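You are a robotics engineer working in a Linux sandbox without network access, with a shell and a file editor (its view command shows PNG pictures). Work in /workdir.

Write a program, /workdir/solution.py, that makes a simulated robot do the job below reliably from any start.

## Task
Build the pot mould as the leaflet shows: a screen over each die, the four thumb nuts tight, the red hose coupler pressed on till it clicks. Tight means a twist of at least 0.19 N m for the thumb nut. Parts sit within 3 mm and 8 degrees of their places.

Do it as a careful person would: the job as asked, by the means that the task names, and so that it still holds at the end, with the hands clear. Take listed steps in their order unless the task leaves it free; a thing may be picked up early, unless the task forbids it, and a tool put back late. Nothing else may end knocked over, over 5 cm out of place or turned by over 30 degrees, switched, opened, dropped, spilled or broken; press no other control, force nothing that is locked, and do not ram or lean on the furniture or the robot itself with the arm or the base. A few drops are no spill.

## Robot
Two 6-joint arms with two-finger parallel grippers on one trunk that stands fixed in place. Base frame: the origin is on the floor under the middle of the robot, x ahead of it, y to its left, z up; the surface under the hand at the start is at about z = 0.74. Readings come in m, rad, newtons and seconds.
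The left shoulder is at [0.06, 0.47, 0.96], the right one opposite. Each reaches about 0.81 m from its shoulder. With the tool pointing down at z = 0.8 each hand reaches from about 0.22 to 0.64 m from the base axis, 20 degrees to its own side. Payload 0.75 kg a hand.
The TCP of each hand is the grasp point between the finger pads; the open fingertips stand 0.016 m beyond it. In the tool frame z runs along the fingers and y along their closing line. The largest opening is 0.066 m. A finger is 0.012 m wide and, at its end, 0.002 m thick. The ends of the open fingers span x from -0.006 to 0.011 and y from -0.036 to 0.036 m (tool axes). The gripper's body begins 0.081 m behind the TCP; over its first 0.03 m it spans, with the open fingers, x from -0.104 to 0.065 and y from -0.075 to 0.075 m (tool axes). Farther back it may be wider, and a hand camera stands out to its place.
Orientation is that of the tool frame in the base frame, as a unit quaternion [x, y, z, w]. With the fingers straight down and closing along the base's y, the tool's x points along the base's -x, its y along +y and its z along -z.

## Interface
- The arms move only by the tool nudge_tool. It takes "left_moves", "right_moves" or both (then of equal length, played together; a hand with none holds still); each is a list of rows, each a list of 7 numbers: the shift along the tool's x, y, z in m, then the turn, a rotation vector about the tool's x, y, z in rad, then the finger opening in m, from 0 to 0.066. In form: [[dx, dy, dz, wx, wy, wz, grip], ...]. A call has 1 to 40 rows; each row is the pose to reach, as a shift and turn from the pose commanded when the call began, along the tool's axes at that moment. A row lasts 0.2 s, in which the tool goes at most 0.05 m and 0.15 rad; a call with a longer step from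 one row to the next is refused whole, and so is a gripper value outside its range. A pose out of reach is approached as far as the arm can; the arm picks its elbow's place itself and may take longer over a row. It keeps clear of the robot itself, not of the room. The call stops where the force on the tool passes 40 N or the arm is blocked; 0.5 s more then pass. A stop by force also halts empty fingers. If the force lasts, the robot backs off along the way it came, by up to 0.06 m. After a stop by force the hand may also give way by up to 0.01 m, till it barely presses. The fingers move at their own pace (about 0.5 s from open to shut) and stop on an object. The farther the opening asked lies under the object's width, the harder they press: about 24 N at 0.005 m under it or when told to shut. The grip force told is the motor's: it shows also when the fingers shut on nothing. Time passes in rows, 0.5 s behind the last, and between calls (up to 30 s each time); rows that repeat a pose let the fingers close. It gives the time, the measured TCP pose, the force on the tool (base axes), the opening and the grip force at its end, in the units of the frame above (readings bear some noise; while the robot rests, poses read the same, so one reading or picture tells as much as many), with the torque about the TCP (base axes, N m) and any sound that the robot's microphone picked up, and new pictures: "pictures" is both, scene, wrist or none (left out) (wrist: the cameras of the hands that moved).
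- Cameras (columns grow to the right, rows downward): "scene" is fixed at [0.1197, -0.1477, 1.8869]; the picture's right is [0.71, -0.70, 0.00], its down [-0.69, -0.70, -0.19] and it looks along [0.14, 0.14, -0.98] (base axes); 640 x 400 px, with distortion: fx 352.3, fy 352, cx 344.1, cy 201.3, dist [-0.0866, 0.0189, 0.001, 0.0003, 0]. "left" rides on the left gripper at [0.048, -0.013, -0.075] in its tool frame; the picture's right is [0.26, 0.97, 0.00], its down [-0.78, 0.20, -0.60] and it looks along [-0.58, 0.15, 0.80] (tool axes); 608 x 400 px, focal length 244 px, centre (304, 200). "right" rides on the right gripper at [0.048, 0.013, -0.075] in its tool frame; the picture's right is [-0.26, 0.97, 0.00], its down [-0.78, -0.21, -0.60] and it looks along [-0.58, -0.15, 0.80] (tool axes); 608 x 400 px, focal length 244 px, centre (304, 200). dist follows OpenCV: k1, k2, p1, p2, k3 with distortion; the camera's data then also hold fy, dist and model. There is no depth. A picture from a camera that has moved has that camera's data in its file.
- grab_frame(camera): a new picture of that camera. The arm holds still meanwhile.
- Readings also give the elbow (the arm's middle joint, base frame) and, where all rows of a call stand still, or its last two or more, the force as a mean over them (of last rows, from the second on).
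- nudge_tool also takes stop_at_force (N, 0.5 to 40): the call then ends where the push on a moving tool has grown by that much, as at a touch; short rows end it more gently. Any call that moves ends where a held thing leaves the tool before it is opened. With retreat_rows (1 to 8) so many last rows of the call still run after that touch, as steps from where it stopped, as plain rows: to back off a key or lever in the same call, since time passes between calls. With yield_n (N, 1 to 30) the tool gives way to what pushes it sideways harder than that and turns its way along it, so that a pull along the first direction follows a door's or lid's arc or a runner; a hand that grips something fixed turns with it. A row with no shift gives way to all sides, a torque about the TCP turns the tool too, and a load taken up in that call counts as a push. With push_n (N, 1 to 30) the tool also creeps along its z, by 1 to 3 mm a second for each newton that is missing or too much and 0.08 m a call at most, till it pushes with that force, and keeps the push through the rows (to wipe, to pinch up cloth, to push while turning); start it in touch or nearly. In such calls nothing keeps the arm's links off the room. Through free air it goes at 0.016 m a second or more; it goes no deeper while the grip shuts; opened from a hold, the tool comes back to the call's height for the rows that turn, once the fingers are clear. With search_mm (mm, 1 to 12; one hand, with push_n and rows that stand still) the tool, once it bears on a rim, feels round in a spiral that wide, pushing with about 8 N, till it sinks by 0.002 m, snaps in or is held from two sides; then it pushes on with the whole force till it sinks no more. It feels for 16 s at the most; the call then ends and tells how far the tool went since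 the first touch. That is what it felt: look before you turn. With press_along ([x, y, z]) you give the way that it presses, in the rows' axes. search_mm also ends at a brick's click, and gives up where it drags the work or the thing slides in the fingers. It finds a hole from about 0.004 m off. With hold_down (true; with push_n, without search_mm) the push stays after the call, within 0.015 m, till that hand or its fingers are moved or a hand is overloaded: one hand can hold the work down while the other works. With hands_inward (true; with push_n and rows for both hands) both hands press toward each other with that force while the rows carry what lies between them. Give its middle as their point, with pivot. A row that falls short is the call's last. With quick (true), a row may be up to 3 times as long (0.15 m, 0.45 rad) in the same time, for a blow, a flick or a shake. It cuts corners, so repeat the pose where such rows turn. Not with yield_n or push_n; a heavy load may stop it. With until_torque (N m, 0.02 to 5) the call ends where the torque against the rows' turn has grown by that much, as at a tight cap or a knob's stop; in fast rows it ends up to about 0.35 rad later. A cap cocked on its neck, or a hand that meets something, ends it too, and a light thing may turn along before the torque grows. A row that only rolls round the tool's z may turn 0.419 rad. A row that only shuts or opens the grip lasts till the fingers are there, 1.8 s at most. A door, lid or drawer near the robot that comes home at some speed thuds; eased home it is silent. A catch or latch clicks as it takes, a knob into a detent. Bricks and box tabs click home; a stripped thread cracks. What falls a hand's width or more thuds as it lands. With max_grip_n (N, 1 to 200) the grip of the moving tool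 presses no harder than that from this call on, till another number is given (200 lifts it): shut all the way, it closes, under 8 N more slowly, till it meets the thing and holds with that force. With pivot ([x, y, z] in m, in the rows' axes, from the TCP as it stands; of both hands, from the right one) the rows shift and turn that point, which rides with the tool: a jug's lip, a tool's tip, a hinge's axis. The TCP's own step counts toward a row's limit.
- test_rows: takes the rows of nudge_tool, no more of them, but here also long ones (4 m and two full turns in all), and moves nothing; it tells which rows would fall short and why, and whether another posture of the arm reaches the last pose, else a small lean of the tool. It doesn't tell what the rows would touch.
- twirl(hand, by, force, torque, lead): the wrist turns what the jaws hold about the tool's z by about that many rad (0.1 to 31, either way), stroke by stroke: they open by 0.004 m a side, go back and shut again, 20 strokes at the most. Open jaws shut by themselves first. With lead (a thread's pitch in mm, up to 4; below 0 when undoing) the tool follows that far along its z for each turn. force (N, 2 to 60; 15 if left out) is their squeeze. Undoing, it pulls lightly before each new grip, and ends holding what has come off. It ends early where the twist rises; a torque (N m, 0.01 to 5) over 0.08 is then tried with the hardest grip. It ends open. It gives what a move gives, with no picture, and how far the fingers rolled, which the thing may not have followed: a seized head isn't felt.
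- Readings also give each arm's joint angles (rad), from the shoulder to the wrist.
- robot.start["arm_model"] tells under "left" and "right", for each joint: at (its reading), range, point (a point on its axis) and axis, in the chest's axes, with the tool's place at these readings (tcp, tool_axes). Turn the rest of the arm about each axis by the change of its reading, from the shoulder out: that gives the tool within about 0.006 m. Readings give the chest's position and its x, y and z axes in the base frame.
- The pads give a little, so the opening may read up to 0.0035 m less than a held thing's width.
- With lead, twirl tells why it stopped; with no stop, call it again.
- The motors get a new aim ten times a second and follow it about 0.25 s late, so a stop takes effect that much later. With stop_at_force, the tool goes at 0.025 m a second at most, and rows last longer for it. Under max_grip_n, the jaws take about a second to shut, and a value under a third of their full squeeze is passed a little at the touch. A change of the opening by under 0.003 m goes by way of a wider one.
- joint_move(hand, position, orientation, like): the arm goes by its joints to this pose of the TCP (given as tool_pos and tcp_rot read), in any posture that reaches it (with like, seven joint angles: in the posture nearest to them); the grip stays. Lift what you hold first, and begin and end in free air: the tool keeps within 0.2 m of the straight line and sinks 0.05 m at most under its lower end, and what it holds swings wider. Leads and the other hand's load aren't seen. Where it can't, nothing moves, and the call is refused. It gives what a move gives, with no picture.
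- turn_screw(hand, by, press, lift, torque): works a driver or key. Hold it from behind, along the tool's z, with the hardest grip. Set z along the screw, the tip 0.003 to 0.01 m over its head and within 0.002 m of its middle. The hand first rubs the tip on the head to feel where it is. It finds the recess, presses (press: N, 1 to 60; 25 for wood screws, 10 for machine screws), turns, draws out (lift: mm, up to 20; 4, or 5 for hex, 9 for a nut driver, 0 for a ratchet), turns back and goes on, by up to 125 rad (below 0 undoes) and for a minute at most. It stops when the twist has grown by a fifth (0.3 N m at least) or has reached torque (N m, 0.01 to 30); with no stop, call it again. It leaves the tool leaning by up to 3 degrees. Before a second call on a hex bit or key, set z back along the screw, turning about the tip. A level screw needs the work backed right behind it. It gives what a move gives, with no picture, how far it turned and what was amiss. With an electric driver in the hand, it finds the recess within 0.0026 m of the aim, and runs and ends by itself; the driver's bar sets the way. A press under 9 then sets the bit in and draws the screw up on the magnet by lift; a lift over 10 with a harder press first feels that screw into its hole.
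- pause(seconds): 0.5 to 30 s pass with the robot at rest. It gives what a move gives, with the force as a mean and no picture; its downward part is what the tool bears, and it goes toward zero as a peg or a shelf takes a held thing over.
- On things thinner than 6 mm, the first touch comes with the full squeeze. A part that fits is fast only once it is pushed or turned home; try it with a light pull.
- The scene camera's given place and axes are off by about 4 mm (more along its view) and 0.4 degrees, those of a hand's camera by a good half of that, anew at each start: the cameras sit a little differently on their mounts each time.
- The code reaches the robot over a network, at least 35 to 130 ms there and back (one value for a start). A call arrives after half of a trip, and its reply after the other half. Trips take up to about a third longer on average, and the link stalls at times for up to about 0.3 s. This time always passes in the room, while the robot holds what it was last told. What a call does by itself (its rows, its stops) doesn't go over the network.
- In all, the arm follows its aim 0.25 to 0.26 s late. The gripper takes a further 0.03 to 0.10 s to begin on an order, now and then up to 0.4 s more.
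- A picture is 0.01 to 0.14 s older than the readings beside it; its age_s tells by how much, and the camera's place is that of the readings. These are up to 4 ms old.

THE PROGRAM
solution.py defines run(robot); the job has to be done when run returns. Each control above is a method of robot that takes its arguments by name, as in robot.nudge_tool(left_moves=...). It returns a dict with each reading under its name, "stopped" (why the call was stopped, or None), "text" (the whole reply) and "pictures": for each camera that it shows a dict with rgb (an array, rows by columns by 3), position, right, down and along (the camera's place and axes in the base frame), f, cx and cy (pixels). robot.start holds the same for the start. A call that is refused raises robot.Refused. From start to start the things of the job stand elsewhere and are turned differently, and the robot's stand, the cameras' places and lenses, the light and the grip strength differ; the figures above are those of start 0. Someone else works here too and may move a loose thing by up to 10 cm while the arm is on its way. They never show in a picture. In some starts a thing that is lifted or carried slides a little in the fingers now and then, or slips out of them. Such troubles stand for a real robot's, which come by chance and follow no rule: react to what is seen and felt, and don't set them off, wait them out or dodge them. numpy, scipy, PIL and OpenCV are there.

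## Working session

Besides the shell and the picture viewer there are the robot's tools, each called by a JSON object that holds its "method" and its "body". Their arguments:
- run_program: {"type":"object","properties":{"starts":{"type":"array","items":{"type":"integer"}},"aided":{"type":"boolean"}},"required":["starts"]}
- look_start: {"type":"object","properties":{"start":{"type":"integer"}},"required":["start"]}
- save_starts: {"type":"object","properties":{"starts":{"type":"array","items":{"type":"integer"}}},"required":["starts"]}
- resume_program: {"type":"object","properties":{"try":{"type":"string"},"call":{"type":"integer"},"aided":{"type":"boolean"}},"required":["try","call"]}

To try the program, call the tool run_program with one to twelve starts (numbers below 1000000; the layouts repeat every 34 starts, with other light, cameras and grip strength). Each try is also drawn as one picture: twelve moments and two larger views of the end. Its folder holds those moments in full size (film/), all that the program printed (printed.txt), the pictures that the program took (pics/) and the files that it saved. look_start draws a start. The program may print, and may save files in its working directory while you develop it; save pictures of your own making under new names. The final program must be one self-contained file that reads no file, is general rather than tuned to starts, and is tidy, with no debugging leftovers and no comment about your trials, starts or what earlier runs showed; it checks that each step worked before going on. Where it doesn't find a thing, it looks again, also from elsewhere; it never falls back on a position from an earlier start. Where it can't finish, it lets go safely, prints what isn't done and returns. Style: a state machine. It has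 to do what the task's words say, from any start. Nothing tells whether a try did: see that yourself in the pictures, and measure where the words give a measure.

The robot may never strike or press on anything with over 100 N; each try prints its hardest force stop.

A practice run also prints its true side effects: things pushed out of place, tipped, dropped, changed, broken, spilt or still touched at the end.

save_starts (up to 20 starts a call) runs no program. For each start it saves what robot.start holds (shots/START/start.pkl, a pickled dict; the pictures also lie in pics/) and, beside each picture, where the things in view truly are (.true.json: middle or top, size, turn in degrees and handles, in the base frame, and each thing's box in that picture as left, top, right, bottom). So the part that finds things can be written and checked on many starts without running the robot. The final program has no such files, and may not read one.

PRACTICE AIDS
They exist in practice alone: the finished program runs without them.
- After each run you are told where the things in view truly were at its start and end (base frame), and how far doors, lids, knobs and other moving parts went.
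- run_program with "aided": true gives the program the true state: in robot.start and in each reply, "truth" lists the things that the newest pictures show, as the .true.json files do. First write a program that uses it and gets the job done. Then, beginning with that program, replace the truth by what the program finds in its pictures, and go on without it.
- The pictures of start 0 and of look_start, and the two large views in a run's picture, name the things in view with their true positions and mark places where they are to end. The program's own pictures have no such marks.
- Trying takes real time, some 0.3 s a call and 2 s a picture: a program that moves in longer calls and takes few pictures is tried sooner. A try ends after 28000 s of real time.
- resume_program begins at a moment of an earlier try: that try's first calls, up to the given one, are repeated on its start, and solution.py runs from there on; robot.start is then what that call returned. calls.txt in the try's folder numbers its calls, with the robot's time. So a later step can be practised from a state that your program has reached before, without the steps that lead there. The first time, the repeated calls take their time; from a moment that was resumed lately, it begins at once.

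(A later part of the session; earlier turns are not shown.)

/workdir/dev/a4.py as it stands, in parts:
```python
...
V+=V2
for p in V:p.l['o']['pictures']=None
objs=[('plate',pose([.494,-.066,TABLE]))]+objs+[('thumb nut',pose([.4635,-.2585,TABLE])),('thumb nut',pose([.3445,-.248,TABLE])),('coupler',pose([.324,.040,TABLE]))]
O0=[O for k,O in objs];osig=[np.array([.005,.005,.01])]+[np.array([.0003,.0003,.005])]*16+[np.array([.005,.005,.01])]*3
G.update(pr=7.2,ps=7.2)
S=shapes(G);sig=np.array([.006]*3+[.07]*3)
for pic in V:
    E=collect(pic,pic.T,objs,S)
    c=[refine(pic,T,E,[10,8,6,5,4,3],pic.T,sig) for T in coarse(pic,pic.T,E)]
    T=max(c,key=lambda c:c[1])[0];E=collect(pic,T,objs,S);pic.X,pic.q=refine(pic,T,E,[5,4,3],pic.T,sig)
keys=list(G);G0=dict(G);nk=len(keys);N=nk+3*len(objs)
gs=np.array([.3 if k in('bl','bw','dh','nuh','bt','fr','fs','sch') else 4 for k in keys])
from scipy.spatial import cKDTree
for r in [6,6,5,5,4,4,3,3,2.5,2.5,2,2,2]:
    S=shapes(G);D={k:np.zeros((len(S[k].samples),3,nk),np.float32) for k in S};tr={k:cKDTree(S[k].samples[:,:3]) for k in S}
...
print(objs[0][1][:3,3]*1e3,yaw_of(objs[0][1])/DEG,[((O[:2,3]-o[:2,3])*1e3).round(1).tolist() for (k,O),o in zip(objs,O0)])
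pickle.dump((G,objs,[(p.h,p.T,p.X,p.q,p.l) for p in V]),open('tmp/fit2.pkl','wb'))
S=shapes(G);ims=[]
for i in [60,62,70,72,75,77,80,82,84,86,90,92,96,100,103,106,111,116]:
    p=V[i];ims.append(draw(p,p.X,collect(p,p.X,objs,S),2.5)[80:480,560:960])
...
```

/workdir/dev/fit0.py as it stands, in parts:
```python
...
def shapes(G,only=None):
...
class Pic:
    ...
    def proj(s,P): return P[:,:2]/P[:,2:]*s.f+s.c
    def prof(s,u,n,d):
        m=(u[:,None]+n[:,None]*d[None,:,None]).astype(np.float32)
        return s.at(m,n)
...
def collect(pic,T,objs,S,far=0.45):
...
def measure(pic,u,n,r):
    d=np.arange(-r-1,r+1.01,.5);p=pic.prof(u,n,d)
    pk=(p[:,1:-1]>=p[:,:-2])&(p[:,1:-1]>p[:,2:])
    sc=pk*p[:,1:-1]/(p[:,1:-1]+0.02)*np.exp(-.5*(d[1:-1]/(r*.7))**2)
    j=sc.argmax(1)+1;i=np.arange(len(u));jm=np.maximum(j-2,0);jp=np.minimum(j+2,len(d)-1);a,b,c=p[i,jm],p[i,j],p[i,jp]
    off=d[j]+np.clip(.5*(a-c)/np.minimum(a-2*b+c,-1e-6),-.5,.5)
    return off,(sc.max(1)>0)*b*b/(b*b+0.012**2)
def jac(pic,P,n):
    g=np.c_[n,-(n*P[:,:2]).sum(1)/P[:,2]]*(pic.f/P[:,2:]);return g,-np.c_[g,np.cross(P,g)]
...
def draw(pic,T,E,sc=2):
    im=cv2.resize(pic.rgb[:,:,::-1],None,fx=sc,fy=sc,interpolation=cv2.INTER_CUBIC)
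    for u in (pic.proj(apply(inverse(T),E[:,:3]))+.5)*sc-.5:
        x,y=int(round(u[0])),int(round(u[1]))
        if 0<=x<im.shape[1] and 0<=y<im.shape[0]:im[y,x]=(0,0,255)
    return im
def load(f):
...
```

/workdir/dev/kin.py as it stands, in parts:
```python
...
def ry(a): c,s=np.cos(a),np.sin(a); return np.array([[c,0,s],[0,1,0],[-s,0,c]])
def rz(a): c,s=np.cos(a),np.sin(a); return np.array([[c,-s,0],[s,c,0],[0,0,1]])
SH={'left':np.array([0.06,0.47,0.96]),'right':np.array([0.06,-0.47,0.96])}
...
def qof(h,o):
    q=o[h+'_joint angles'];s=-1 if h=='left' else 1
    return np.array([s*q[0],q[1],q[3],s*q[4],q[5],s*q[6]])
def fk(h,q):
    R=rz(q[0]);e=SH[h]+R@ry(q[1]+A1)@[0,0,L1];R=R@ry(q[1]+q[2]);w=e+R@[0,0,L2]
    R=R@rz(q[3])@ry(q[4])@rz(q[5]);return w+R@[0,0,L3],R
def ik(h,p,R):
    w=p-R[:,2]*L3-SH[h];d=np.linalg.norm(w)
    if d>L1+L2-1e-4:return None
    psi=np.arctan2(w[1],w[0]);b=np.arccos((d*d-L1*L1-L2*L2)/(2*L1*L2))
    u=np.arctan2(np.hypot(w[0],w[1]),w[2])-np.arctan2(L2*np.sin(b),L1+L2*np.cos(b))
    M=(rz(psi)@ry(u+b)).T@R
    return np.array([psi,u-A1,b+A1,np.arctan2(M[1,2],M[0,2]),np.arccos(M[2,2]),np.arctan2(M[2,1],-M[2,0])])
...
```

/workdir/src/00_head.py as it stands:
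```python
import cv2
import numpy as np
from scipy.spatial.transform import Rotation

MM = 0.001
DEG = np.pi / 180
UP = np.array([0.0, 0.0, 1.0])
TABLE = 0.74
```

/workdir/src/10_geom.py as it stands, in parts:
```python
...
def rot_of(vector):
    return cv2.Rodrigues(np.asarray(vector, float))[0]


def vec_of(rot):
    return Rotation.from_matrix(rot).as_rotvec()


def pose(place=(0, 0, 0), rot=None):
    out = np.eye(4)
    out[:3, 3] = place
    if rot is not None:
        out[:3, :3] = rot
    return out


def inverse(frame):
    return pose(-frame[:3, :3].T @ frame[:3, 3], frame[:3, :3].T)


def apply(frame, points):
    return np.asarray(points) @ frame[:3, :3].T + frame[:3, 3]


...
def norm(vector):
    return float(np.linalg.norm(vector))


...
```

View /workdir/tmp/a.png

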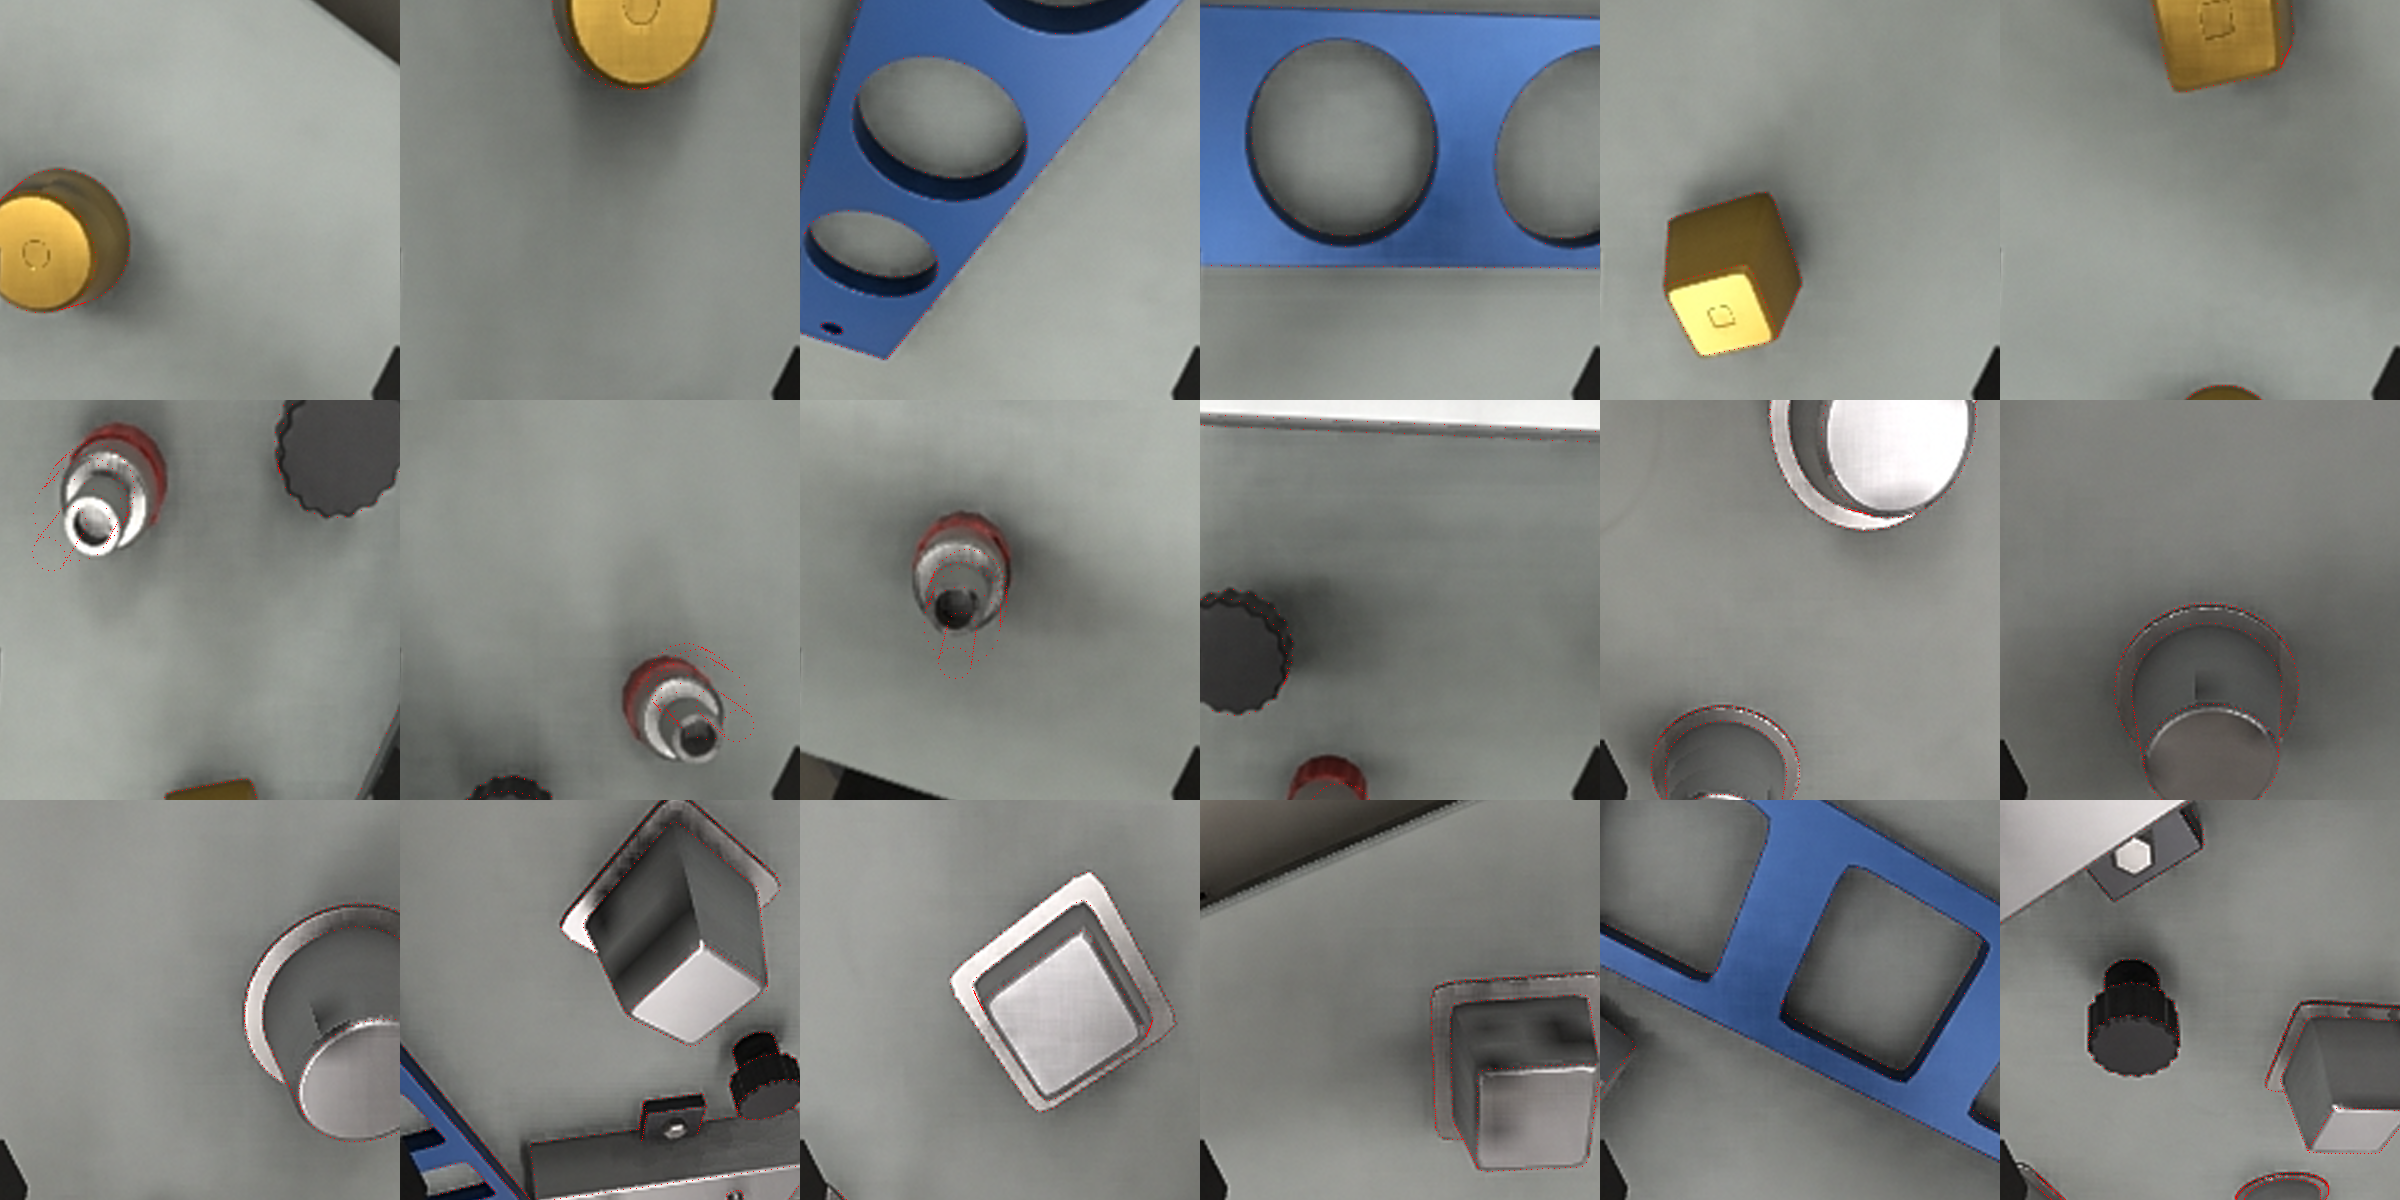

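```bash
cd /workdir; python3 - <<'E'
s=open('dev/a4.py').read()
s=s.replace("G.update(pr=7.2,ps=7.2)","G1,objs,VV=pickle.load(open('tmp/fit2.pkl','rb'));G.update(G1);G.update(c0=10.5,c1=9,c2=5,cz0=14,cz1=29,cz2=44);objs[-1]=('coupler',pose([.3285,.0355,TABLE]));O0[-1]=objs[-1][1]")
a=s.index("for pic in V:\n    E=collect(pic,pic.T");b=s.index("keys=list(G)")
s=s[:a]+"for pic,v in zip(V,VV):pic.X=v[2]\n"+s[b:]
s=s.replace("[6,6,5,5,4,4,3,3,2.5,2.5,2,2,2]","[6,6,5,4,4,3,3,2,2]").replace("open('tmp/fit2.pkl','wb')","open('tmp/fit3.pkl','wb')")
a=s.index("for i in [60,62")
s=s[:a]+"""
c=[]
for p in V:
    P=apply(inverse(p.X),objs[-1][1][:3,3]+[0,0,.022]);u=p.proj(P[None])[0]
    if P[2]>0 and (u>50).all() and (u<[558,350]).all() and not p.mask[int(u[1]),int(u[0])]:c.append((-np.linalg.norm((p.X[:3,3]-objs[-1][1][:3,3])[:2])/norm(P)/P[2],p,u))
for _,p,u in sorted(c,key=lambda c:c[0])[:4]:
    x,y=(u*4).astype(int);ims.append(draw(p,p.X,collect(p,p.X,objs,S),4)[y-190:y+190,x-190:x+190])
cv2.imwrite('tmp/a.png',np.hstack(ims))
"""
open('dev/a5.py','w').write(s)
E
python3 dev/a5.py | tail -3
cat > dev/a6.py <<'E'
from fit0 import *
import kin
G,objs,V=pickle.load(open('tmp/fit3.pkl','rb'))
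def axes(h,q):
    R=kin.rz(q[0]);s=SH[h];e=s+R@kin.ry(q[1]+kin.A1)@[0,0,kin.L1];R2=R@kin.ry(q[1]+q[2]);w=e+R2@[0,0,.3];R3=R2@kin.rz(q[3]);R4=R3@kin.ry(q[4])
    return np.array([s,s,e,w,w,w]),np.array([[0,0,1],R[:,1],R[:,1],R2[:,2],R3[:,1],R4[:,2]])
for h in SH:
    rows=[];Y=[]
    for hh,T,X,q,l in V:
        if hh!=h:continue
        o=l['o'];q=qof(h,o);p,R=fk(h,q);pt,ax=axes(h,q);c=p+R@[.048,-.0127*(1 if h=='left' else -1),-.075]
        J=np.vstack([np.cross(ax,c-pt).T,ax.T])
        y=np.r_[X[:3,3]-c,vec_of(X[:3,:3]@T[:3,:3].T)]
        qc=ik(h,l['p'],l['R']);r=np.array(l['rows']);R0=l['R']@rot_of(r[-1,3:6]).T;p0=l['p']-R0@r[-1,:3];dq=qc-ik(h,p0,R0)
        com=[(pt[0]+pt[2])/2,(pt[2]+pt[3])/2,p-R[:,2]*.13];m=[1.5,1.2,1.0]
        tau=np.array([sum(mm*np.cross(cc-pt[j],[0,0,-9.8])@ax[j] for cc,mm in list(zip(com,m))[[0,0,1,2,2,2][j]:]) for j in range(6)])
        skew=lambda v:np.cross(np.eye(3),v)
        B=dict(off=J,tool=np.block([[R,R*0],[R*0,R]]),grav=J*tau,dir=J*np.sign(dq),gs=J*np.tanh(tau/.05),lin=J*q,sin=J*np.sin(q),cos=J*np.cos(q),s2=J*np.sin(2*q),c2=J*np.cos(2*q),base=np.block([[np.eye(3),-skew(c-pt[0])],[R*0,np.eye(3)]]))
        rows.append(B);Y.append(y)
        if len(Y)%10==0:print((y[:3]+np.cross(y[3:],p-c))*1e3,y[3:]/DEG,np.linalg.solve(J,y)*1e3,(T[:3,3]-c)*1e3)
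    Y=np.array(Y);W=np.r_[[1e3]*3,[200]*3]
    for use in(['off'],['off','tool'],['off','tool','base'],['off','tool','base','grav'],['off','tool','base','gs'],['off','tool','base','dir'],['off','tool','base','lin'],['off','tool','base','grav','gs','dir'],['off','tool','base','grav','dir','gs','sin','cos'],list(B)):
        A=np.array([np.hstack([r[k] for k in use]) for r in rows]);A2=(A*W[:,None]).reshape(-1,A.shape[2]);x=np.linalg.solve(A2.T@A2+np.eye(A.shape[2])/.02**2,A2.T@(Y*W).ravel());e=Y-A@x
        print(h,use,e[:,:3].std(0)*1e3,e[:,3:].std(0)/DEG)
        if len(use) in(6,8):
            for k,v in zip(use,x.reshape(-1,6)):print('    ',k,v*1e3)
E
python3 dev/a6.py
```

```text
2 [0.62 0.71 0.78 0.88]
{'px': 67.06, 'py': 139.22, 'ph': 31.1, 'row': 32.01, 'pitch': 59.99, 'sy': 115.97, 'pr': 7.88, 'ps': 7.7, 'pegh': 9.88, 'sr': 4.02, 'sh': 21.9, 'bx': 111.61, 'by': 31.56, 'bh': 23.14, 'nx': 94.13, 'nr': 5.97, 'nh': 11.73, 'tx': 13.78, 'ty': 163.86, 'th': 7.33, 'rd0': 18.68, 'rd1': 14.0, 'dh': 32.45, 'sd0': 16.7, 'sd1': 12.61, 'sdc': 2.62, 'fr': 26.25, 'fh': 1.26, 'rs0': 21.29, 'rs1': 16.11, 'sch': 36.72, 'fs': 24.62, 'fc': 4.44, 'ss0': 19.03, 'ss1': 14.3, 'ssc': 1.41, 'bl': 128.89, 'bw': 28.35, 'bt': 9.06, 'hr': 22.95, 'hs': 20.68, 'hc': 4.33, 'hh': 4.63, 'nur': 13.63, 'nub': 8.56, 'nuz': 14.77, 'nuh': 26.79, 'c0': 9.69, 'cz0': 14.5, 'c1': 8.2, 'cz1': 26.24, 'c2': 3.8, 'cz2': 42.66}
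[494.91 -70.11 740.  ] 0.01771557235795436 [[0.9, -4.1], [0.2, 0.4], [0.1, -0.1], [0.1, -0.4], [0.4, 0.5], [-0.2, 0.2], [-0.4, 0.1], [0.1, 0.3], [-0.4, -0.3], [-0.2, 0.3], [0.1, -0.4], [-0.4, 0.1], [-0.1, -0.0], [-0.1, -0.2], [0.0, 0.1], [0.4, -0.4], [-0.5, 0.1], [1.9, -5.8], [1.4, -4.5], [0.8, 2.5]]
[-0.1   2.19  0.96] [-0.56  0.25 -3.13] [  9.16  -7.36  11.94 -20.15  -0.88  64.73] [ 0.79  0.49 -0.32]
[-0.43  3.25 -1.38] [ 0.32  0.69 -2.58] [ 10.93  -5.82  12.51 -32.34  -4.19  72.35] [ 0.35  0.77 -0.72]
[-0.24  2.28  0.65] [-0.31  0.3  -2.84] [  9.5   -6.32   9.85 -23.84   0.21  65.8 ] [0.24 0.22 0.68]
[-3.02  2.16 -2.  ] [ 0.25  1.92 -2.27] [  8.62  -7.28  11.87 -30.91 -10.07  68.52] [0.28 0.47 0.32]
[-0.74 -0.82  1.13] [-1.6   0.28 -2.39] [  8.57  -4.94   7.59 -31.51  -6.41  69.52] [ 0.75  0.86 -0.29]
[-2.04  2.24 -2.06] [ 0.25  1.72 -2.52] [  8.92  -7.    14.42 -31.38 -11.45  66.65] [ 0.39  0.85 -1.05]
left ['off'] [1.32 0.85 0.67] [0.29 0.41 0.35]
left ['off', 'tool'] [1.08 0.6  0.58] [0.12 0.3  0.35]
left ['off', 'tool', 'base'] [0.94 0.55 0.57] [0.13 0.29 0.35]
left ['off', 'tool', 'base', 'grav'] [0.94 0.53 0.57] [0.13 0.29 0.35]
left ['off', 'tool', 'base', 'gs'] [0.94 0.55 0.57] [0.13 0.29 0.35]
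left ['off', 'tool', 'base', 'dir'] [0.94 0.52 0.57] [0.13 0.29 0.35]
left ['off', 'tool', 'base', 'lin'] [0.94 0.53 0.54] [0.13 0.29 0.32]
left ['off', 'tool', 'base', 'grav', 'gs', 'dir'] [0.94 0.51 0.57] [0.13 0.29 0.34]
     off [  3.17   2.7    2.61 -24.65  -5.26  31.12]
     tool [ 1.33  1.88 -0.24  1.61  7.15 31.01]
     base [ 0.45  1.94  0.65 -2.2  -2.66  3.17]
     grav [ 0.   -0.23 -0.52 -0.73  5.94  0.  ]
     gs [ 0.    2.7   2.61 -0.14 -1.13  0.  ]
     dir [-0.31 -0.4  -0.2  -0.23  0.42  1.1 ]
left ['off', 'tool', 'base', 'grav', 'dir', 'gs', 'sin', 'cos'] [0.93 0.51 0.53] [0.13 0.29 0.32]
     off [  5.47  -5.04   4.89 -15.72   1.96  30.54]
     tool [ 1.34  1.93 -0.04  1.48  7.08 30.43]
     base [ 1.58  1.07 -1.08 -3.41 -2.81  5.47]
     grav [ 0.    0.42  0.11 -0.35 -0.36  0.  ]
     dir [-0.28 -0.53 -0.55 -0.09  0.16  0.43]
     gs [ 0.   -5.04  4.89 -0.3  -1.26  0.  ]
     sin [ 6.56 -2.61 -1.49 -1.51 -7.26  0.84]
     cos [-0.99  4.3   2.24 -8.34  1.49  1.84]
left ['off', 'tool', 'grav', 'dir', 'gs', 'lin', 'sin', 'cos', 's2', 'c2', 'base'] [0.91 0.52 0.5 ] [0.14 0.29 0.3 ]
[ 3.9  -5.5  -1.47] [-1.73  1.03  0.51] [ -8.39  39.09 -70.97  -9.59  66.69 -11.92] [-1.47  1.41 -0.35]
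[ 4.47 -6.06 -1.79] [-1.76  1.18  0.16] [-11.3   25.42 -40.33  -5.41  48.95 -19.38] [-1.1   0.68 -0.15]
[ 3.11 -7.15 -1.56] [-1.46  1.77  0.77] [-13.31  32.43 -53.14  -0.84  64.06 -16.95] [-1.16  0.79 -0.26]
[-0.81 -0.01  0.9 ] [-0.25  2.47  0.38] [  1.81  22.48 -34.52  -3.92  55.32  -1.86] [-0.53  1.19 -0.13]
[0.86 0.79 0.59] [-0.14  2.01  1.05] [ -1.32  23.11 -31.37 -11.37  46.33   0.85] [-1.27  1.39  0.12]
[ 2.   -5.37 -0.6 ] [-1.25  2.1   0.45] [-12.58  22.84 -34.24  -2.29  53.98 -19.28] [-0.6   1.19  0.43]
right ['off'] [1.94 2.69 2.51] [0.39 0.44 0.2 ]
right ['off', 'tool'] [1.8  2.41 2.49] [0.37 0.45 0.2 ]
right ['off', 'tool', 'base'] [1.09 1.08 2.46] [0.35 0.44 0.09]
right ['off', 'tool', 'base', 'grav'] [1.07 0.99 2.4 ] [0.34 0.42 0.13]
right ['off', 'tool', 'base', 'gs'] [1.08 1.08 2.46] [0.35 0.43 0.1 ]
right ['off', 'tool', 'base', 'dir'] [1.1  1.04 2.45] [0.35 0.44 0.08]
right ['off', 'tool', 'base', 'lin'] [0.99 0.82 2.38] [0.33 0.42 0.13]
right ['off', 'tool', 'base', 'grav', 'gs', 'dir'] [1.07 0.98 2.38] [0.35 0.42 0.13]
     off [-2.24 -8.    5.16  2.75 41.37 -6.85]
     tool [-0.07 -1.23  2.18  0.79  2.87 -6.79]
     base [ 7.95  1.29 -0.04 -4.28  0.6  -2.24]
     grav [ 0.    1.2  -2.07  3.9  -6.94 -0.  ]
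     gs [ 0.   -8.    5.16  0.48 -0.83 -0.  ]
     dir [-0.18  0.25 -0.1   0.39  0.2  -1.22]
right ['off', 'tool', 'base', 'grav', 'dir', 'gs', 'sin', 'cos'] [1.   0.81 2.21] [0.3  0.39 0.09]
     off [-2.29 12.18  5.34  5.17 55.38 -6.76]
     tool [-0.03 -1.22  2.11  0.61  2.57 -6.7 ]
     base [ 7.42  1.03  3.48 -3.56 -0.48 -2.29]
     grav [ 0.   -2.72  2.3   5.77  0.38 -0.  ]
     dir [-0.22 -0.03  0.04  0.34 -0.13 -0.76]
     gs [ 0.   12.18  5.34  0.21 -0.51 -0.  ]
     sin [ -4.42  19.13 -18.76  -0.3  -20.57  -0.2 ]
     cos [  2.57  -3.34  -0.15  -2.68 -13.83  -0.09]
right ['off', 'tool', 'grav', 'dir', 'gs', 'lin', 'sin', 'cos', 's2', 'c2', 'base'] [0.91 0.71 1.76] [0.24 0.34 0.08]
```

View /workdir/tmp/a.png

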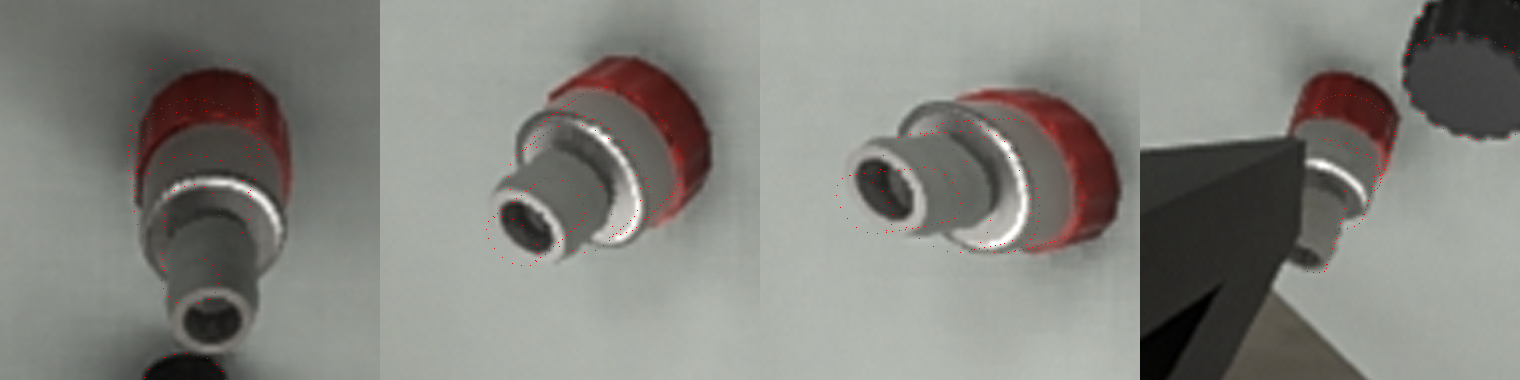

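```bash
cd /workdir; cat > dev/a7.py <<'E'
from fit0 import *
from scipy.optimize import minimize
V,_=load('runs/005_start4/exp1.pkl');V2,_=load('runs/006_start4/exp1.pkl')
for p in V2:p.mask=[v.mask for v in V if v.h==p.h][0]
V+=V2;G1,objs,VV=pickle.load(open('tmp/fit3.pkl','rb'));G.update(G1);S=shapes(G);Hs=[]
for pic,v in zip(V,VV):
    pic.X=v[2];E=collect(pic,pic.X,objs[:-1],S);P=apply(inverse(pic.X),E[:,:3]);d,w=measure(pic,pic.proj(P),E[:,3:5],2);g,J=jac(pic,P,E[:,3:5])
    R=pic.X[:3,:3];J=J@np.block([[R.T,R*0],[R*0,R.T]]);Hs.append(J.T@(J*(w*E[:,5])[:,None]))
pickle.dump(Hs,open('tmp/Hs.pkl','wb'))
c=[]
for p in V:
    P=apply(inverse(p.X),objs[-1][1][:3,3]+[0,0,.022]);u=p.proj(P[None])[0]
    if 0<P[2]<.24 and (u>30).all() and (u<[578,370]).all() and not p.mask[int(u[1])-15:int(u[1])+15,int(u[0])-15:int(u[0])+15].any():c.append(p);p.gx=p.gx.astype(np.float32);p.gy=p.gy.astype(np.float32)
K=['c0','c1','c2','cz0','cz1','cz2']
def cost(x):
    S=shapes({**G,**dict(zip(K,x[2:]))},['coupler']);o=[('coupler',pose([x[0]*MM,x[1]*MM,TABLE]))];t=0
    for p in c:
        E=collect(p,p.X,o,S);g=p.prof(p.proj(apply(inverse(p.X),E[:,:3])),E[:,3:5],np.array([-.5,0,.5])).mean(1);t+=(E[:,5]*g/(g+.1)).sum()/E[:,5].sum()
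    return -t
x0=np.r_[330,37,10.5,9,5.2,14,28,42];r=minimize(cost,x0,method='Nelder-Mead',options=dict(initial_simplex=np.vstack([x0,x0+np.eye(8)]),maxfev=500));print(len(c),r.x)
E
python3 dev/a7.py
python3 - <<'E'
s=open('dev/a6.py').read()
s=s.replace("        if len(Y)%10==0:","        if 0:")
a=s.index("    Y=np.array(Y)")
s=s[:a]+"""    Y=np.array(Y);Hs=[H for H,v in zip(pickle.load(open('tmp/Hs.pkl','rb')),V) if v[0]==h]
    W=np.array([np.linalg.cholesky(np.linalg.inv(np.linalg.inv(H+np.eye(6)*1e-3)+np.diag([.0002]*3+[.001]*3)**2)).T for H in Hs])
    for use in(['off'],['off','tool'],['off','tool','base'],['off','tool','grav'],['off','tool','dir'],['off','tool','lin'],['off','tool','sin','cos'],['off','tool','sin','cos','dir'],['off','tool','sin','cos','dir','grav'],['off','tool','sin','cos','dir','grav','base'],list(B)):
        A=np.array([np.hstack([r[k] for k in use]) for r in rows]);A2=(W@A).reshape(-1,A.shape[2]);y2=(W@Y[...,None]).ravel();x=np.linalg.solve(A2.T@A2+np.eye(A.shape[2])/.02**2,A2.T@y2);e=(Y-A@x)[:30]
        print(h,use,e[:,:3].std(0)*1e3,e[:,3:].std(0)/DEG,'chi %.0f'%((y2-A2@x)**2).sum())
        if len(use) in(7,):
            for k,v in zip(use,x.reshape(-1,6)):print('    ',k,v*1e3)
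"""
open('dev/a6.py','w').write(s)
E
python3 dev/a6.py
```

```text
16 [332.06  42.89  11.83   9.65   5.64  12.17  25.19  42.88]
left ['off'] [0.84 0.46 0.6 ] [0.17 0.22 0.06] chi 4633
left ['off', 'tool'] [0.5  0.36 0.55] [0.06 0.12 0.06] chi 861
left ['off', 'tool', 'base'] [0.48 0.34 0.56] [0.06 0.11 0.06] chi 735
left ['off', 'tool', 'grav'] [0.5  0.37 0.52] [0.06 0.12 0.06] chi 827
left ['off', 'tool', 'dir'] [0.49 0.33 0.51] [0.07 0.12 0.06] chi 832
left ['off', 'tool', 'lin'] [0.49 0.37 0.5 ] [0.06 0.12 0.06] chi 802
left ['off', 'tool', 'sin', 'cos'] [0.48 0.36 0.48] [0.06 0.11 0.06] chi 780
left ['off', 'tool', 'sin', 'cos', 'dir'] [0.48 0.33 0.47] [0.07 0.11 0.06] chi 764
left ['off', 'tool', 'sin', 'cos', 'dir', 'grav'] [0.48 0.34 0.47] [0.07 0.11 0.06] chi 760
left ['off', 'tool', 'sin', 'cos', 'dir', 'grav', 'base'] [0.47 0.3  0.47] [0.06 0.11 0.06] chi 641
     off [  4.01 -13.98  14.37 -28.76   1.94  31.94]
     tool [ 1.51  2.03 -0.2   2.32  6.22 31.82]
     sin [  1.25 -10.1   -0.13   1.11  -5.79   0.26]
     cos [-0.38  5.88  1.13  4.73 -3.38 -0.11]
     dir [-0.15 -0.26 -0.35  0.02  0.01 -0.3 ]
     grav [ 0.    1.43 -2.31  3.23  3.94  0.  ]
     base [ 0.65  1.28  0.48 -1.75 -1.22  4.01]
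left ['off', 'tool', 'grav', 'dir', 'gs', 'lin', 'sin', 'cos', 's2', 'c2', 'base'] [0.45 0.3  0.44] [0.06 0.11 0.05] chi 601
right ['off'] [0.89 2.1  3.17] [0.45 0.55 0.18] chi 26198
right ['off', 'tool'] [1.22 1.39 3.16] [0.43 0.55 0.2 ] chi 23601
right ['off', 'tool', 'base'] [1.01 0.87 3.24] [0.44 0.55 0.05] chi 14598
right ['off', 'tool', 'grav'] [1.17 1.39 3.17] [0.42 0.57 0.15] chi 22208
right ['off', 'tool', 'dir'] [1.15 1.4  3.16] [0.45 0.54 0.17] chi 23170
right ['off', 'tool', 'lin'] [0.72 1.16 3.3 ] [0.42 0.56 0.19] chi 16915
right ['off', 'tool', 'sin', 'cos'] [0.78 1.18 3.06] [0.36 0.5  0.17] chi 14993
right ['off', 'tool', 'sin', 'cos', 'dir'] [0.81 1.15 3.06] [0.37 0.5  0.18] chi 14757
right ['off', 'tool', 'sin', 'cos', 'dir', 'grav'] [0.81 1.06 3.07] [0.37 0.5  0.19] chi 14591
right ['off', 'tool', 'sin', 'cos', 'dir', 'grav', 'base'] [0.92 0.84 2.92] [0.35 0.45 0.04] chi 10874
     off [-3.28 35.84 -0.3   2.92 83.66 -6.92]
     tool [ 0.04 -1.16  2.26  0.91  2.56 -6.86]
     sin [ -2.81  51.23 -16.43   2.17 -47.49  -0.31]
     cos [  3.48   1.26  -0.7   -0.04 -22.87  -0.4 ]
     dir [-0.03  0.18  0.1   0.23 -0.07 -0.34]
     grav [ 0.   -5.96  4.6   9.84 -9.17 -0.  ]
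     base [ 7.63  1.35  3.15 -3.72 -1.05 -3.28]
right ['off', 'tool', 'grav', 'dir', 'gs', 'lin', 'sin', 'cos', 's2', 'c2', 'base'] [0.79 0.6  1.44] [0.16 0.24 0.04] chi 4746
```

```bash
cd /workdir; cat >> dev/a6.py <<'E'
    if h=='right':
        use=['off','tool','base'];A=np.array([np.hstack([r[k] for k in use]) for r in rows]);w=np.ones(len(A))
        for it in range(20):
            A2=(W@A*w[:,None,None]).reshape(-1,A.shape[2]);y2=(W@Y[...,None]*w[:,None,None]).ravel();x=np.linalg.solve(A2.T@A2+np.eye(A.shape[2])/.02**2,A2.T@y2);e=Y-A@x;chi=((W@e[...,None])**2).sum((1,2));w=1/np.sqrt(1+chi/20)
        print(x.reshape(-1,6)*1e3)
        for ee,c,v in list(zip(e,chi,[v for v in V if v[0]==h]))[:60]:
            if c>40:print('%5.0f'%c,ee[:3]*1e3,ee[3:]/DEG,qof(h,v[4]['o']),v[4]['o'][h+'_force'],round(v[3],2),v[4]['o']['chest position'])
        print(np.median(chi))
E
python3 dev/a6.py | sed -n '37,$p'
```

```text
[[-2.19  0.05  5.71 -1.08 35.03 -5.94]
 [-0.09 -1.25  1.72  1.75  2.34 -5.88]
 [ 8.39  1.75  1.45  0.06  0.08 -2.19]]
   62 [-1.86 -0.28  0.89] [-0.05 -0.43 -0.05] [ 0.77  0.94  0.72  0.07  1.48 -1.39] [-3.8, -3.2, -0.4] 0.74 [-0.0, -0.0, 0.9599]
12933 [ -5.78  -5.45 -18.38] [-2.41  3.01  0.05] [ 0.72  1.04  0.41 -0.15  1.73 -1.29] [-3.0, -2.5, 0.0] 0.79 [-0.0, -0.0, 0.9599]
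   58 [-1.61 -0.23 -0.15] [ 0.15  0.04 -0.02] [ 0.18  1.07  0.56 -0.2   1.49 -1.68] [-4.3, -0.7, 0.1] 0.83 [-0.0, -0.0, 0.9599]
   50 [-1.71  2.41  0.42] [-0.42 -0.39  0.13] [ 0.07  0.94  0.84 -0.08  1.38  1.35] [4.8, 0.8, -0.2] 0.75 [-0.0, -0.0, 0.9599]
   79 [ 0.76 -1.76  2.01] [ 0.87  0.42 -0.03] [ 0.27  0.35  1.93 -0.49  0.97  2.01] [-1.5, -0.6, 0.3] 0.7 [-0.0, -0.0, 0.9599]
   62 [0.01 1.85 0.82] [-0.16  0.   -0.12] [0.05 0.43 1.74 0.02 1.2  0.  ] [-2.3, 0.9, 0.1] 0.74 [-0.0, -0.0, 0.9599]
   43 [-0.76  1.15  0.35] [-0.13 -0.2  -0.05] [0.18 0.56 1.51 0.19 1.14 1.15] [-2.1, -0.8, -0.7] 0.76 [-0.0, -0.0, 0.9599]
   78 [-1.63  0.05 -0.85] [-0.04  0.15 -0.06] [ 0.52  1.1   0.52 -0.32  1.69  2.02] [-4.1, -2.1, 0.4] 0.79 [-0.0, -0.0, 0.9599]
 2303 [-4.53 -3.19 -7.47] [-0.61  1.2  -0.03] [ 0.63  1.1   0.49 -0.28  1.91  2.44] [-3.1, -2.4, 0.5] 0.79 [-0.0, -0.0, 0.9599]
8.416873166849815
```

```bash
cd /workdir; cat > dev/a8.py <<'E'
from fit0 import *
st,LOG=pickle.load(open('runs/006_start4/fingers.pkl','rb'))
ims=[]
for l in LOG:
    h=l['h'];o=l['o']
    if h in o['pictures']:
        print(h,l['rows'][-1][6],o[h+'_width'],o[h+'_finger_force'],o['time_s'])
        ims.append(o['pictures'][h]['rgb'][:,:,::-1])
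g=lambda im:cv2.resize((255*(im/255.)**.55).astype(np.uint8),None,fx=1.5,fy=1.5,interpolation=cv2.INTER_CUBIC)
cv2.imwrite('tmp/a.png',np.vstack([np.hstack([g(ims[0]),g(ims[2])]),np.hstack([g(ims[4]),g(ims[10])])]))
E
python3 dev/a8.py
```

```text
left 0.066 0.0658 0.0 251.0
left 0.05 0.0499 0.1 252.6
left 0.035 0.0351 0.1 254.1
left 0.02 0.0199 0.0 255.7
left 0.01 0.0103 0.1 257.3
left 0.0 0.0002 22.4 258.8
left 0.066 0.0659 0.1 260.6
right 0.066 0.0662 0.0 264.5
right 0.05 0.0499 0.2 266.1
right 0.035 0.035 0.1 267.7
right 0.02 0.02 0.1 269.3
right 0.01 0.0098 0.1 270.8
right 0.0 0.0 21.6 272.4
right 0.066 0.0661 0.0 274.1
```

View /workdir/tmp/a.png

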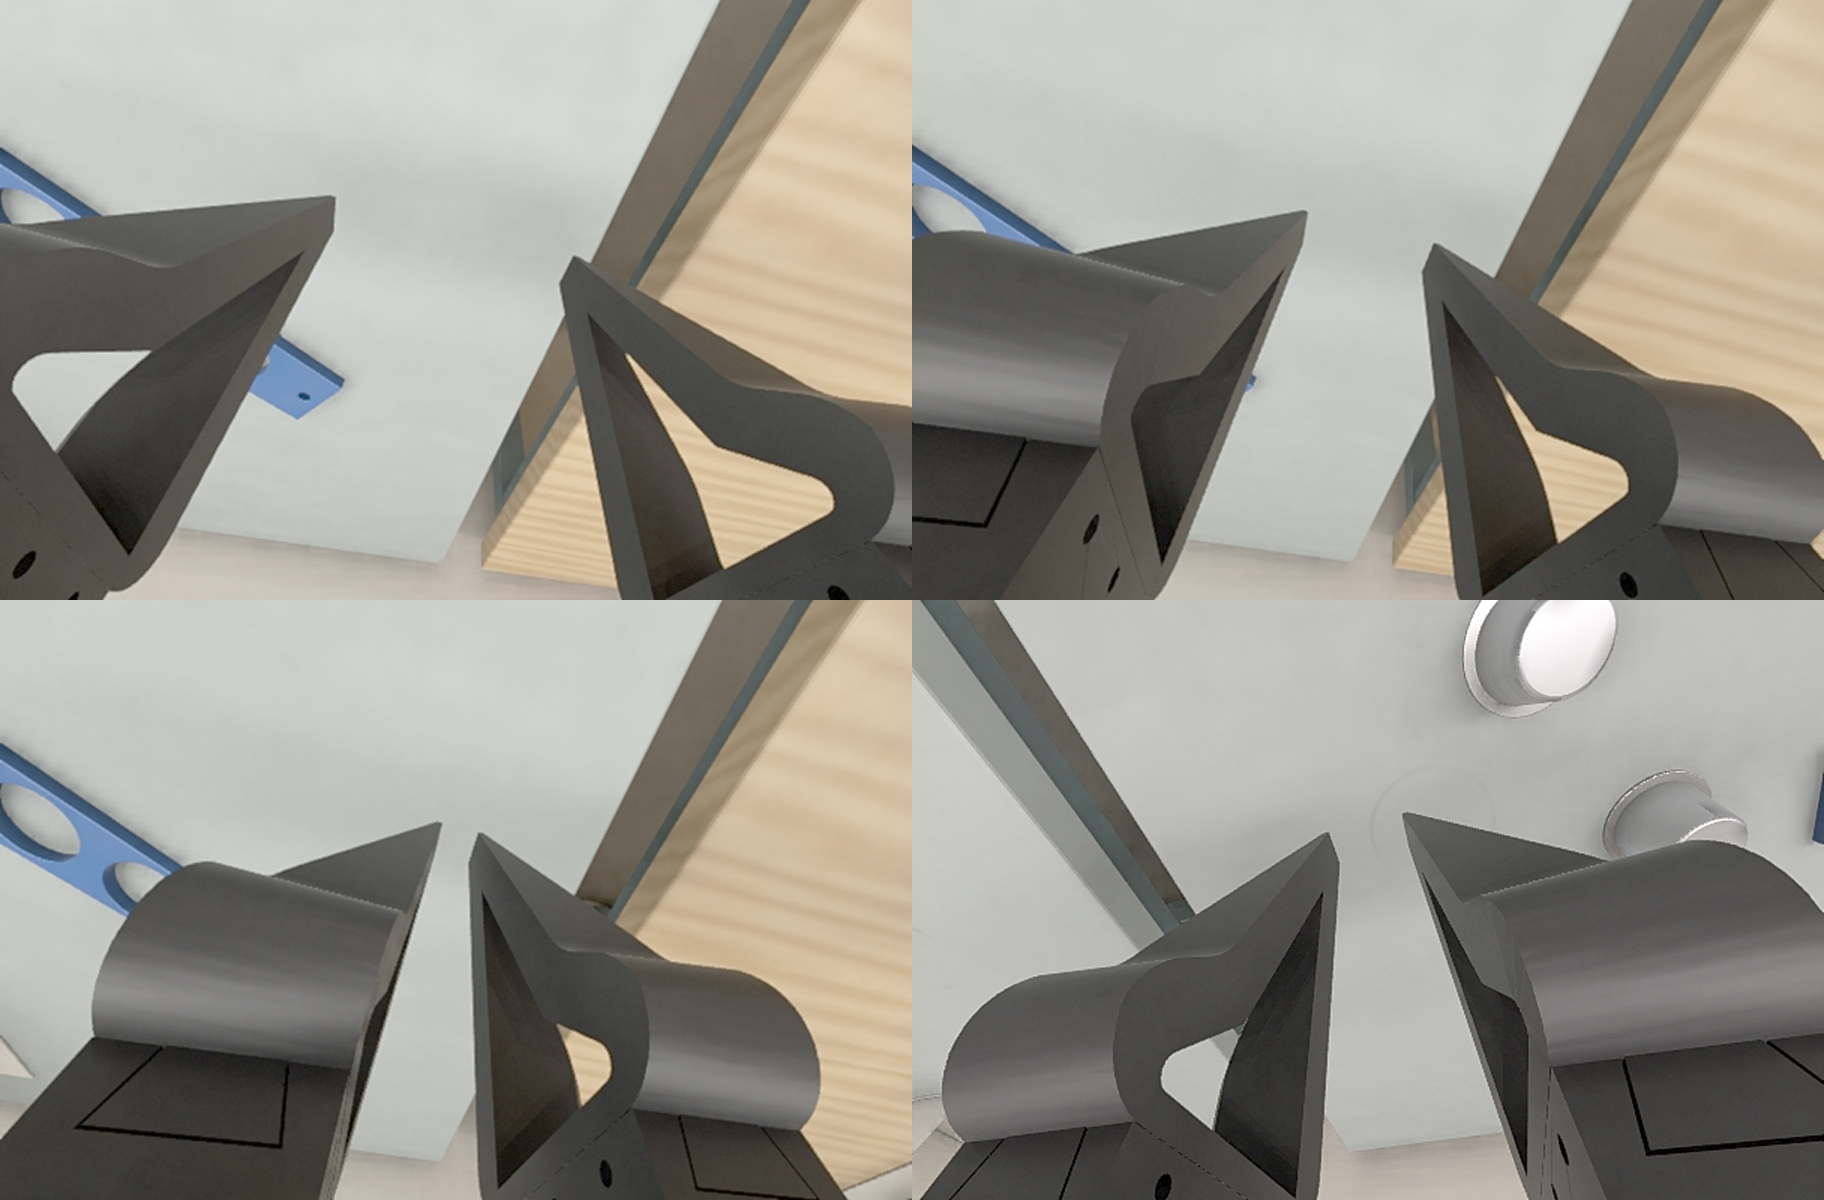

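```bash
cd /workdir; cat > dev/a9.py <<'E'
from fit0 import *
R=Rotation.from_matrix(np.array([[.256,.9667,0],[-.7756,.2053,-.597],[-.577,.1529,.8023]]).T).as_matrix();c=np.array([48,-12.7,-75.])
print(Rotation.from_matrix(R).as_euler('ZYZ',degrees=True))
def ray(u,v):return R@[(u/1.5-304)/244.5,(v/1.5-200)/244.5,1]
def onface(u,v,y):d=ray(u,v);return c+d*(y-c[1])/d[1]
for p in[(335,197),(333,231),(175,266),(100,248),(0,275),(165,555),(120,590),(305,250),(130,553)]:print('A',p,onface(*p,-33))
for p in[(575,257),(560,285),(735,385),(810,395),(893,480),(875,540),(617,590),(587,315)]:print('B',p,onface(*p,33))
def tri(L):
    A=np.zeros((3,3));b=np.zeros(3)
    for u,v,y in L:
        d=ray(u,v);d/=norm(d);o=c-[0,y,0]
        if y<0:d[1]*=-1;o[1]*=-1
        M=np.eye(3)-np.outer(d,d);A+=M;b+=M@o
    return np.linalg.solve(A,b)
print('base outer',tri([(93,437,-5),(798,538,5)]))
print('base inner',tri([(352,468,-5),(633,508,5),(1660-912,524,17.5),(1100-912,447,-17.5)]))
print('bulge',tri([(205,262,-5),(740,372,5),(965-912,231,-17.5)]))
# wedge outer edge: intersect planes
def plane(p,q,y):
    n=np.cross(ray(*p),ray(*q));o=c-[0,y,0]
    if y<0:n[1]*=-1;o[1]*=-1
    n/=norm(n);return np.r_[n,n@o]
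P=np.array([plane((330,196),(40,222),-33),plane((581,257),(820,393),33),plane((1303-912,211),(1078-912,253),-17.5),plane((1439-912,244),(1620-912,372),17.5),plane((437,222),(272,275),-5),plane((483,233),(670,358),5)])
for z in(16,0,-20,-40,-60):print(z,np.linalg.lstsq(P[:,:2],P[:,3]-P[:,2]*z,rcond=None)[:2])
E
python3 dev/a9.py
```

```text
[165.16  36.65 -89.99]
A (335, 197) [  7.74 -33.    13.  ]
A (333, 231) [ -1.98 -33.    13.42]
A (175, 266) [ 24.54 -33.   -46.31]
A (100, 248) [ 30.17 -33.   -52.9 ]
A (0, 275) [ 31.91 -33.   -58.9 ]
A (165, 555) [ -8.82 -33.   -58.32]
A (120, 590) [ -2.71 -33.   -63.24]
A (305, 250) [  5.14 -33.    -9.32]
A (130, 553) [ -0.15 -33.   -60.96]
B (575, 257) [ 6.37 33.   15.09]
B (560, 285) [-3.61 33.   15.25]
B (735, 385) [ 20.55  33.   -42.58]
B (810, 395) [ 26.7   33.   -49.02]
B (893, 480) [ 26.78  33.   -58.44]
B (875, 540) [ 21.99  33.   -61.48]
B (617, 590) [-18.61  33.   -54.59]
B (587, 315) [ 1.33 33.   -4.82]
base outer [ 15.14  28.91 -58.41]
base inner [ 16.53   8.65 -58.59]
bulge [ 22.53  28.13 -42.22]
16 (array([6.27, 1.85]), array([0.1]))
0 (array([9.21, 9.43]), array([0.72]))
-20 (array([12.9, 18.9]), array([2.89]))
-40 (array([16.58, 28.38]), array([6.6]))
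-60 (array([20.27, 37.86]), array([11.86]))
```

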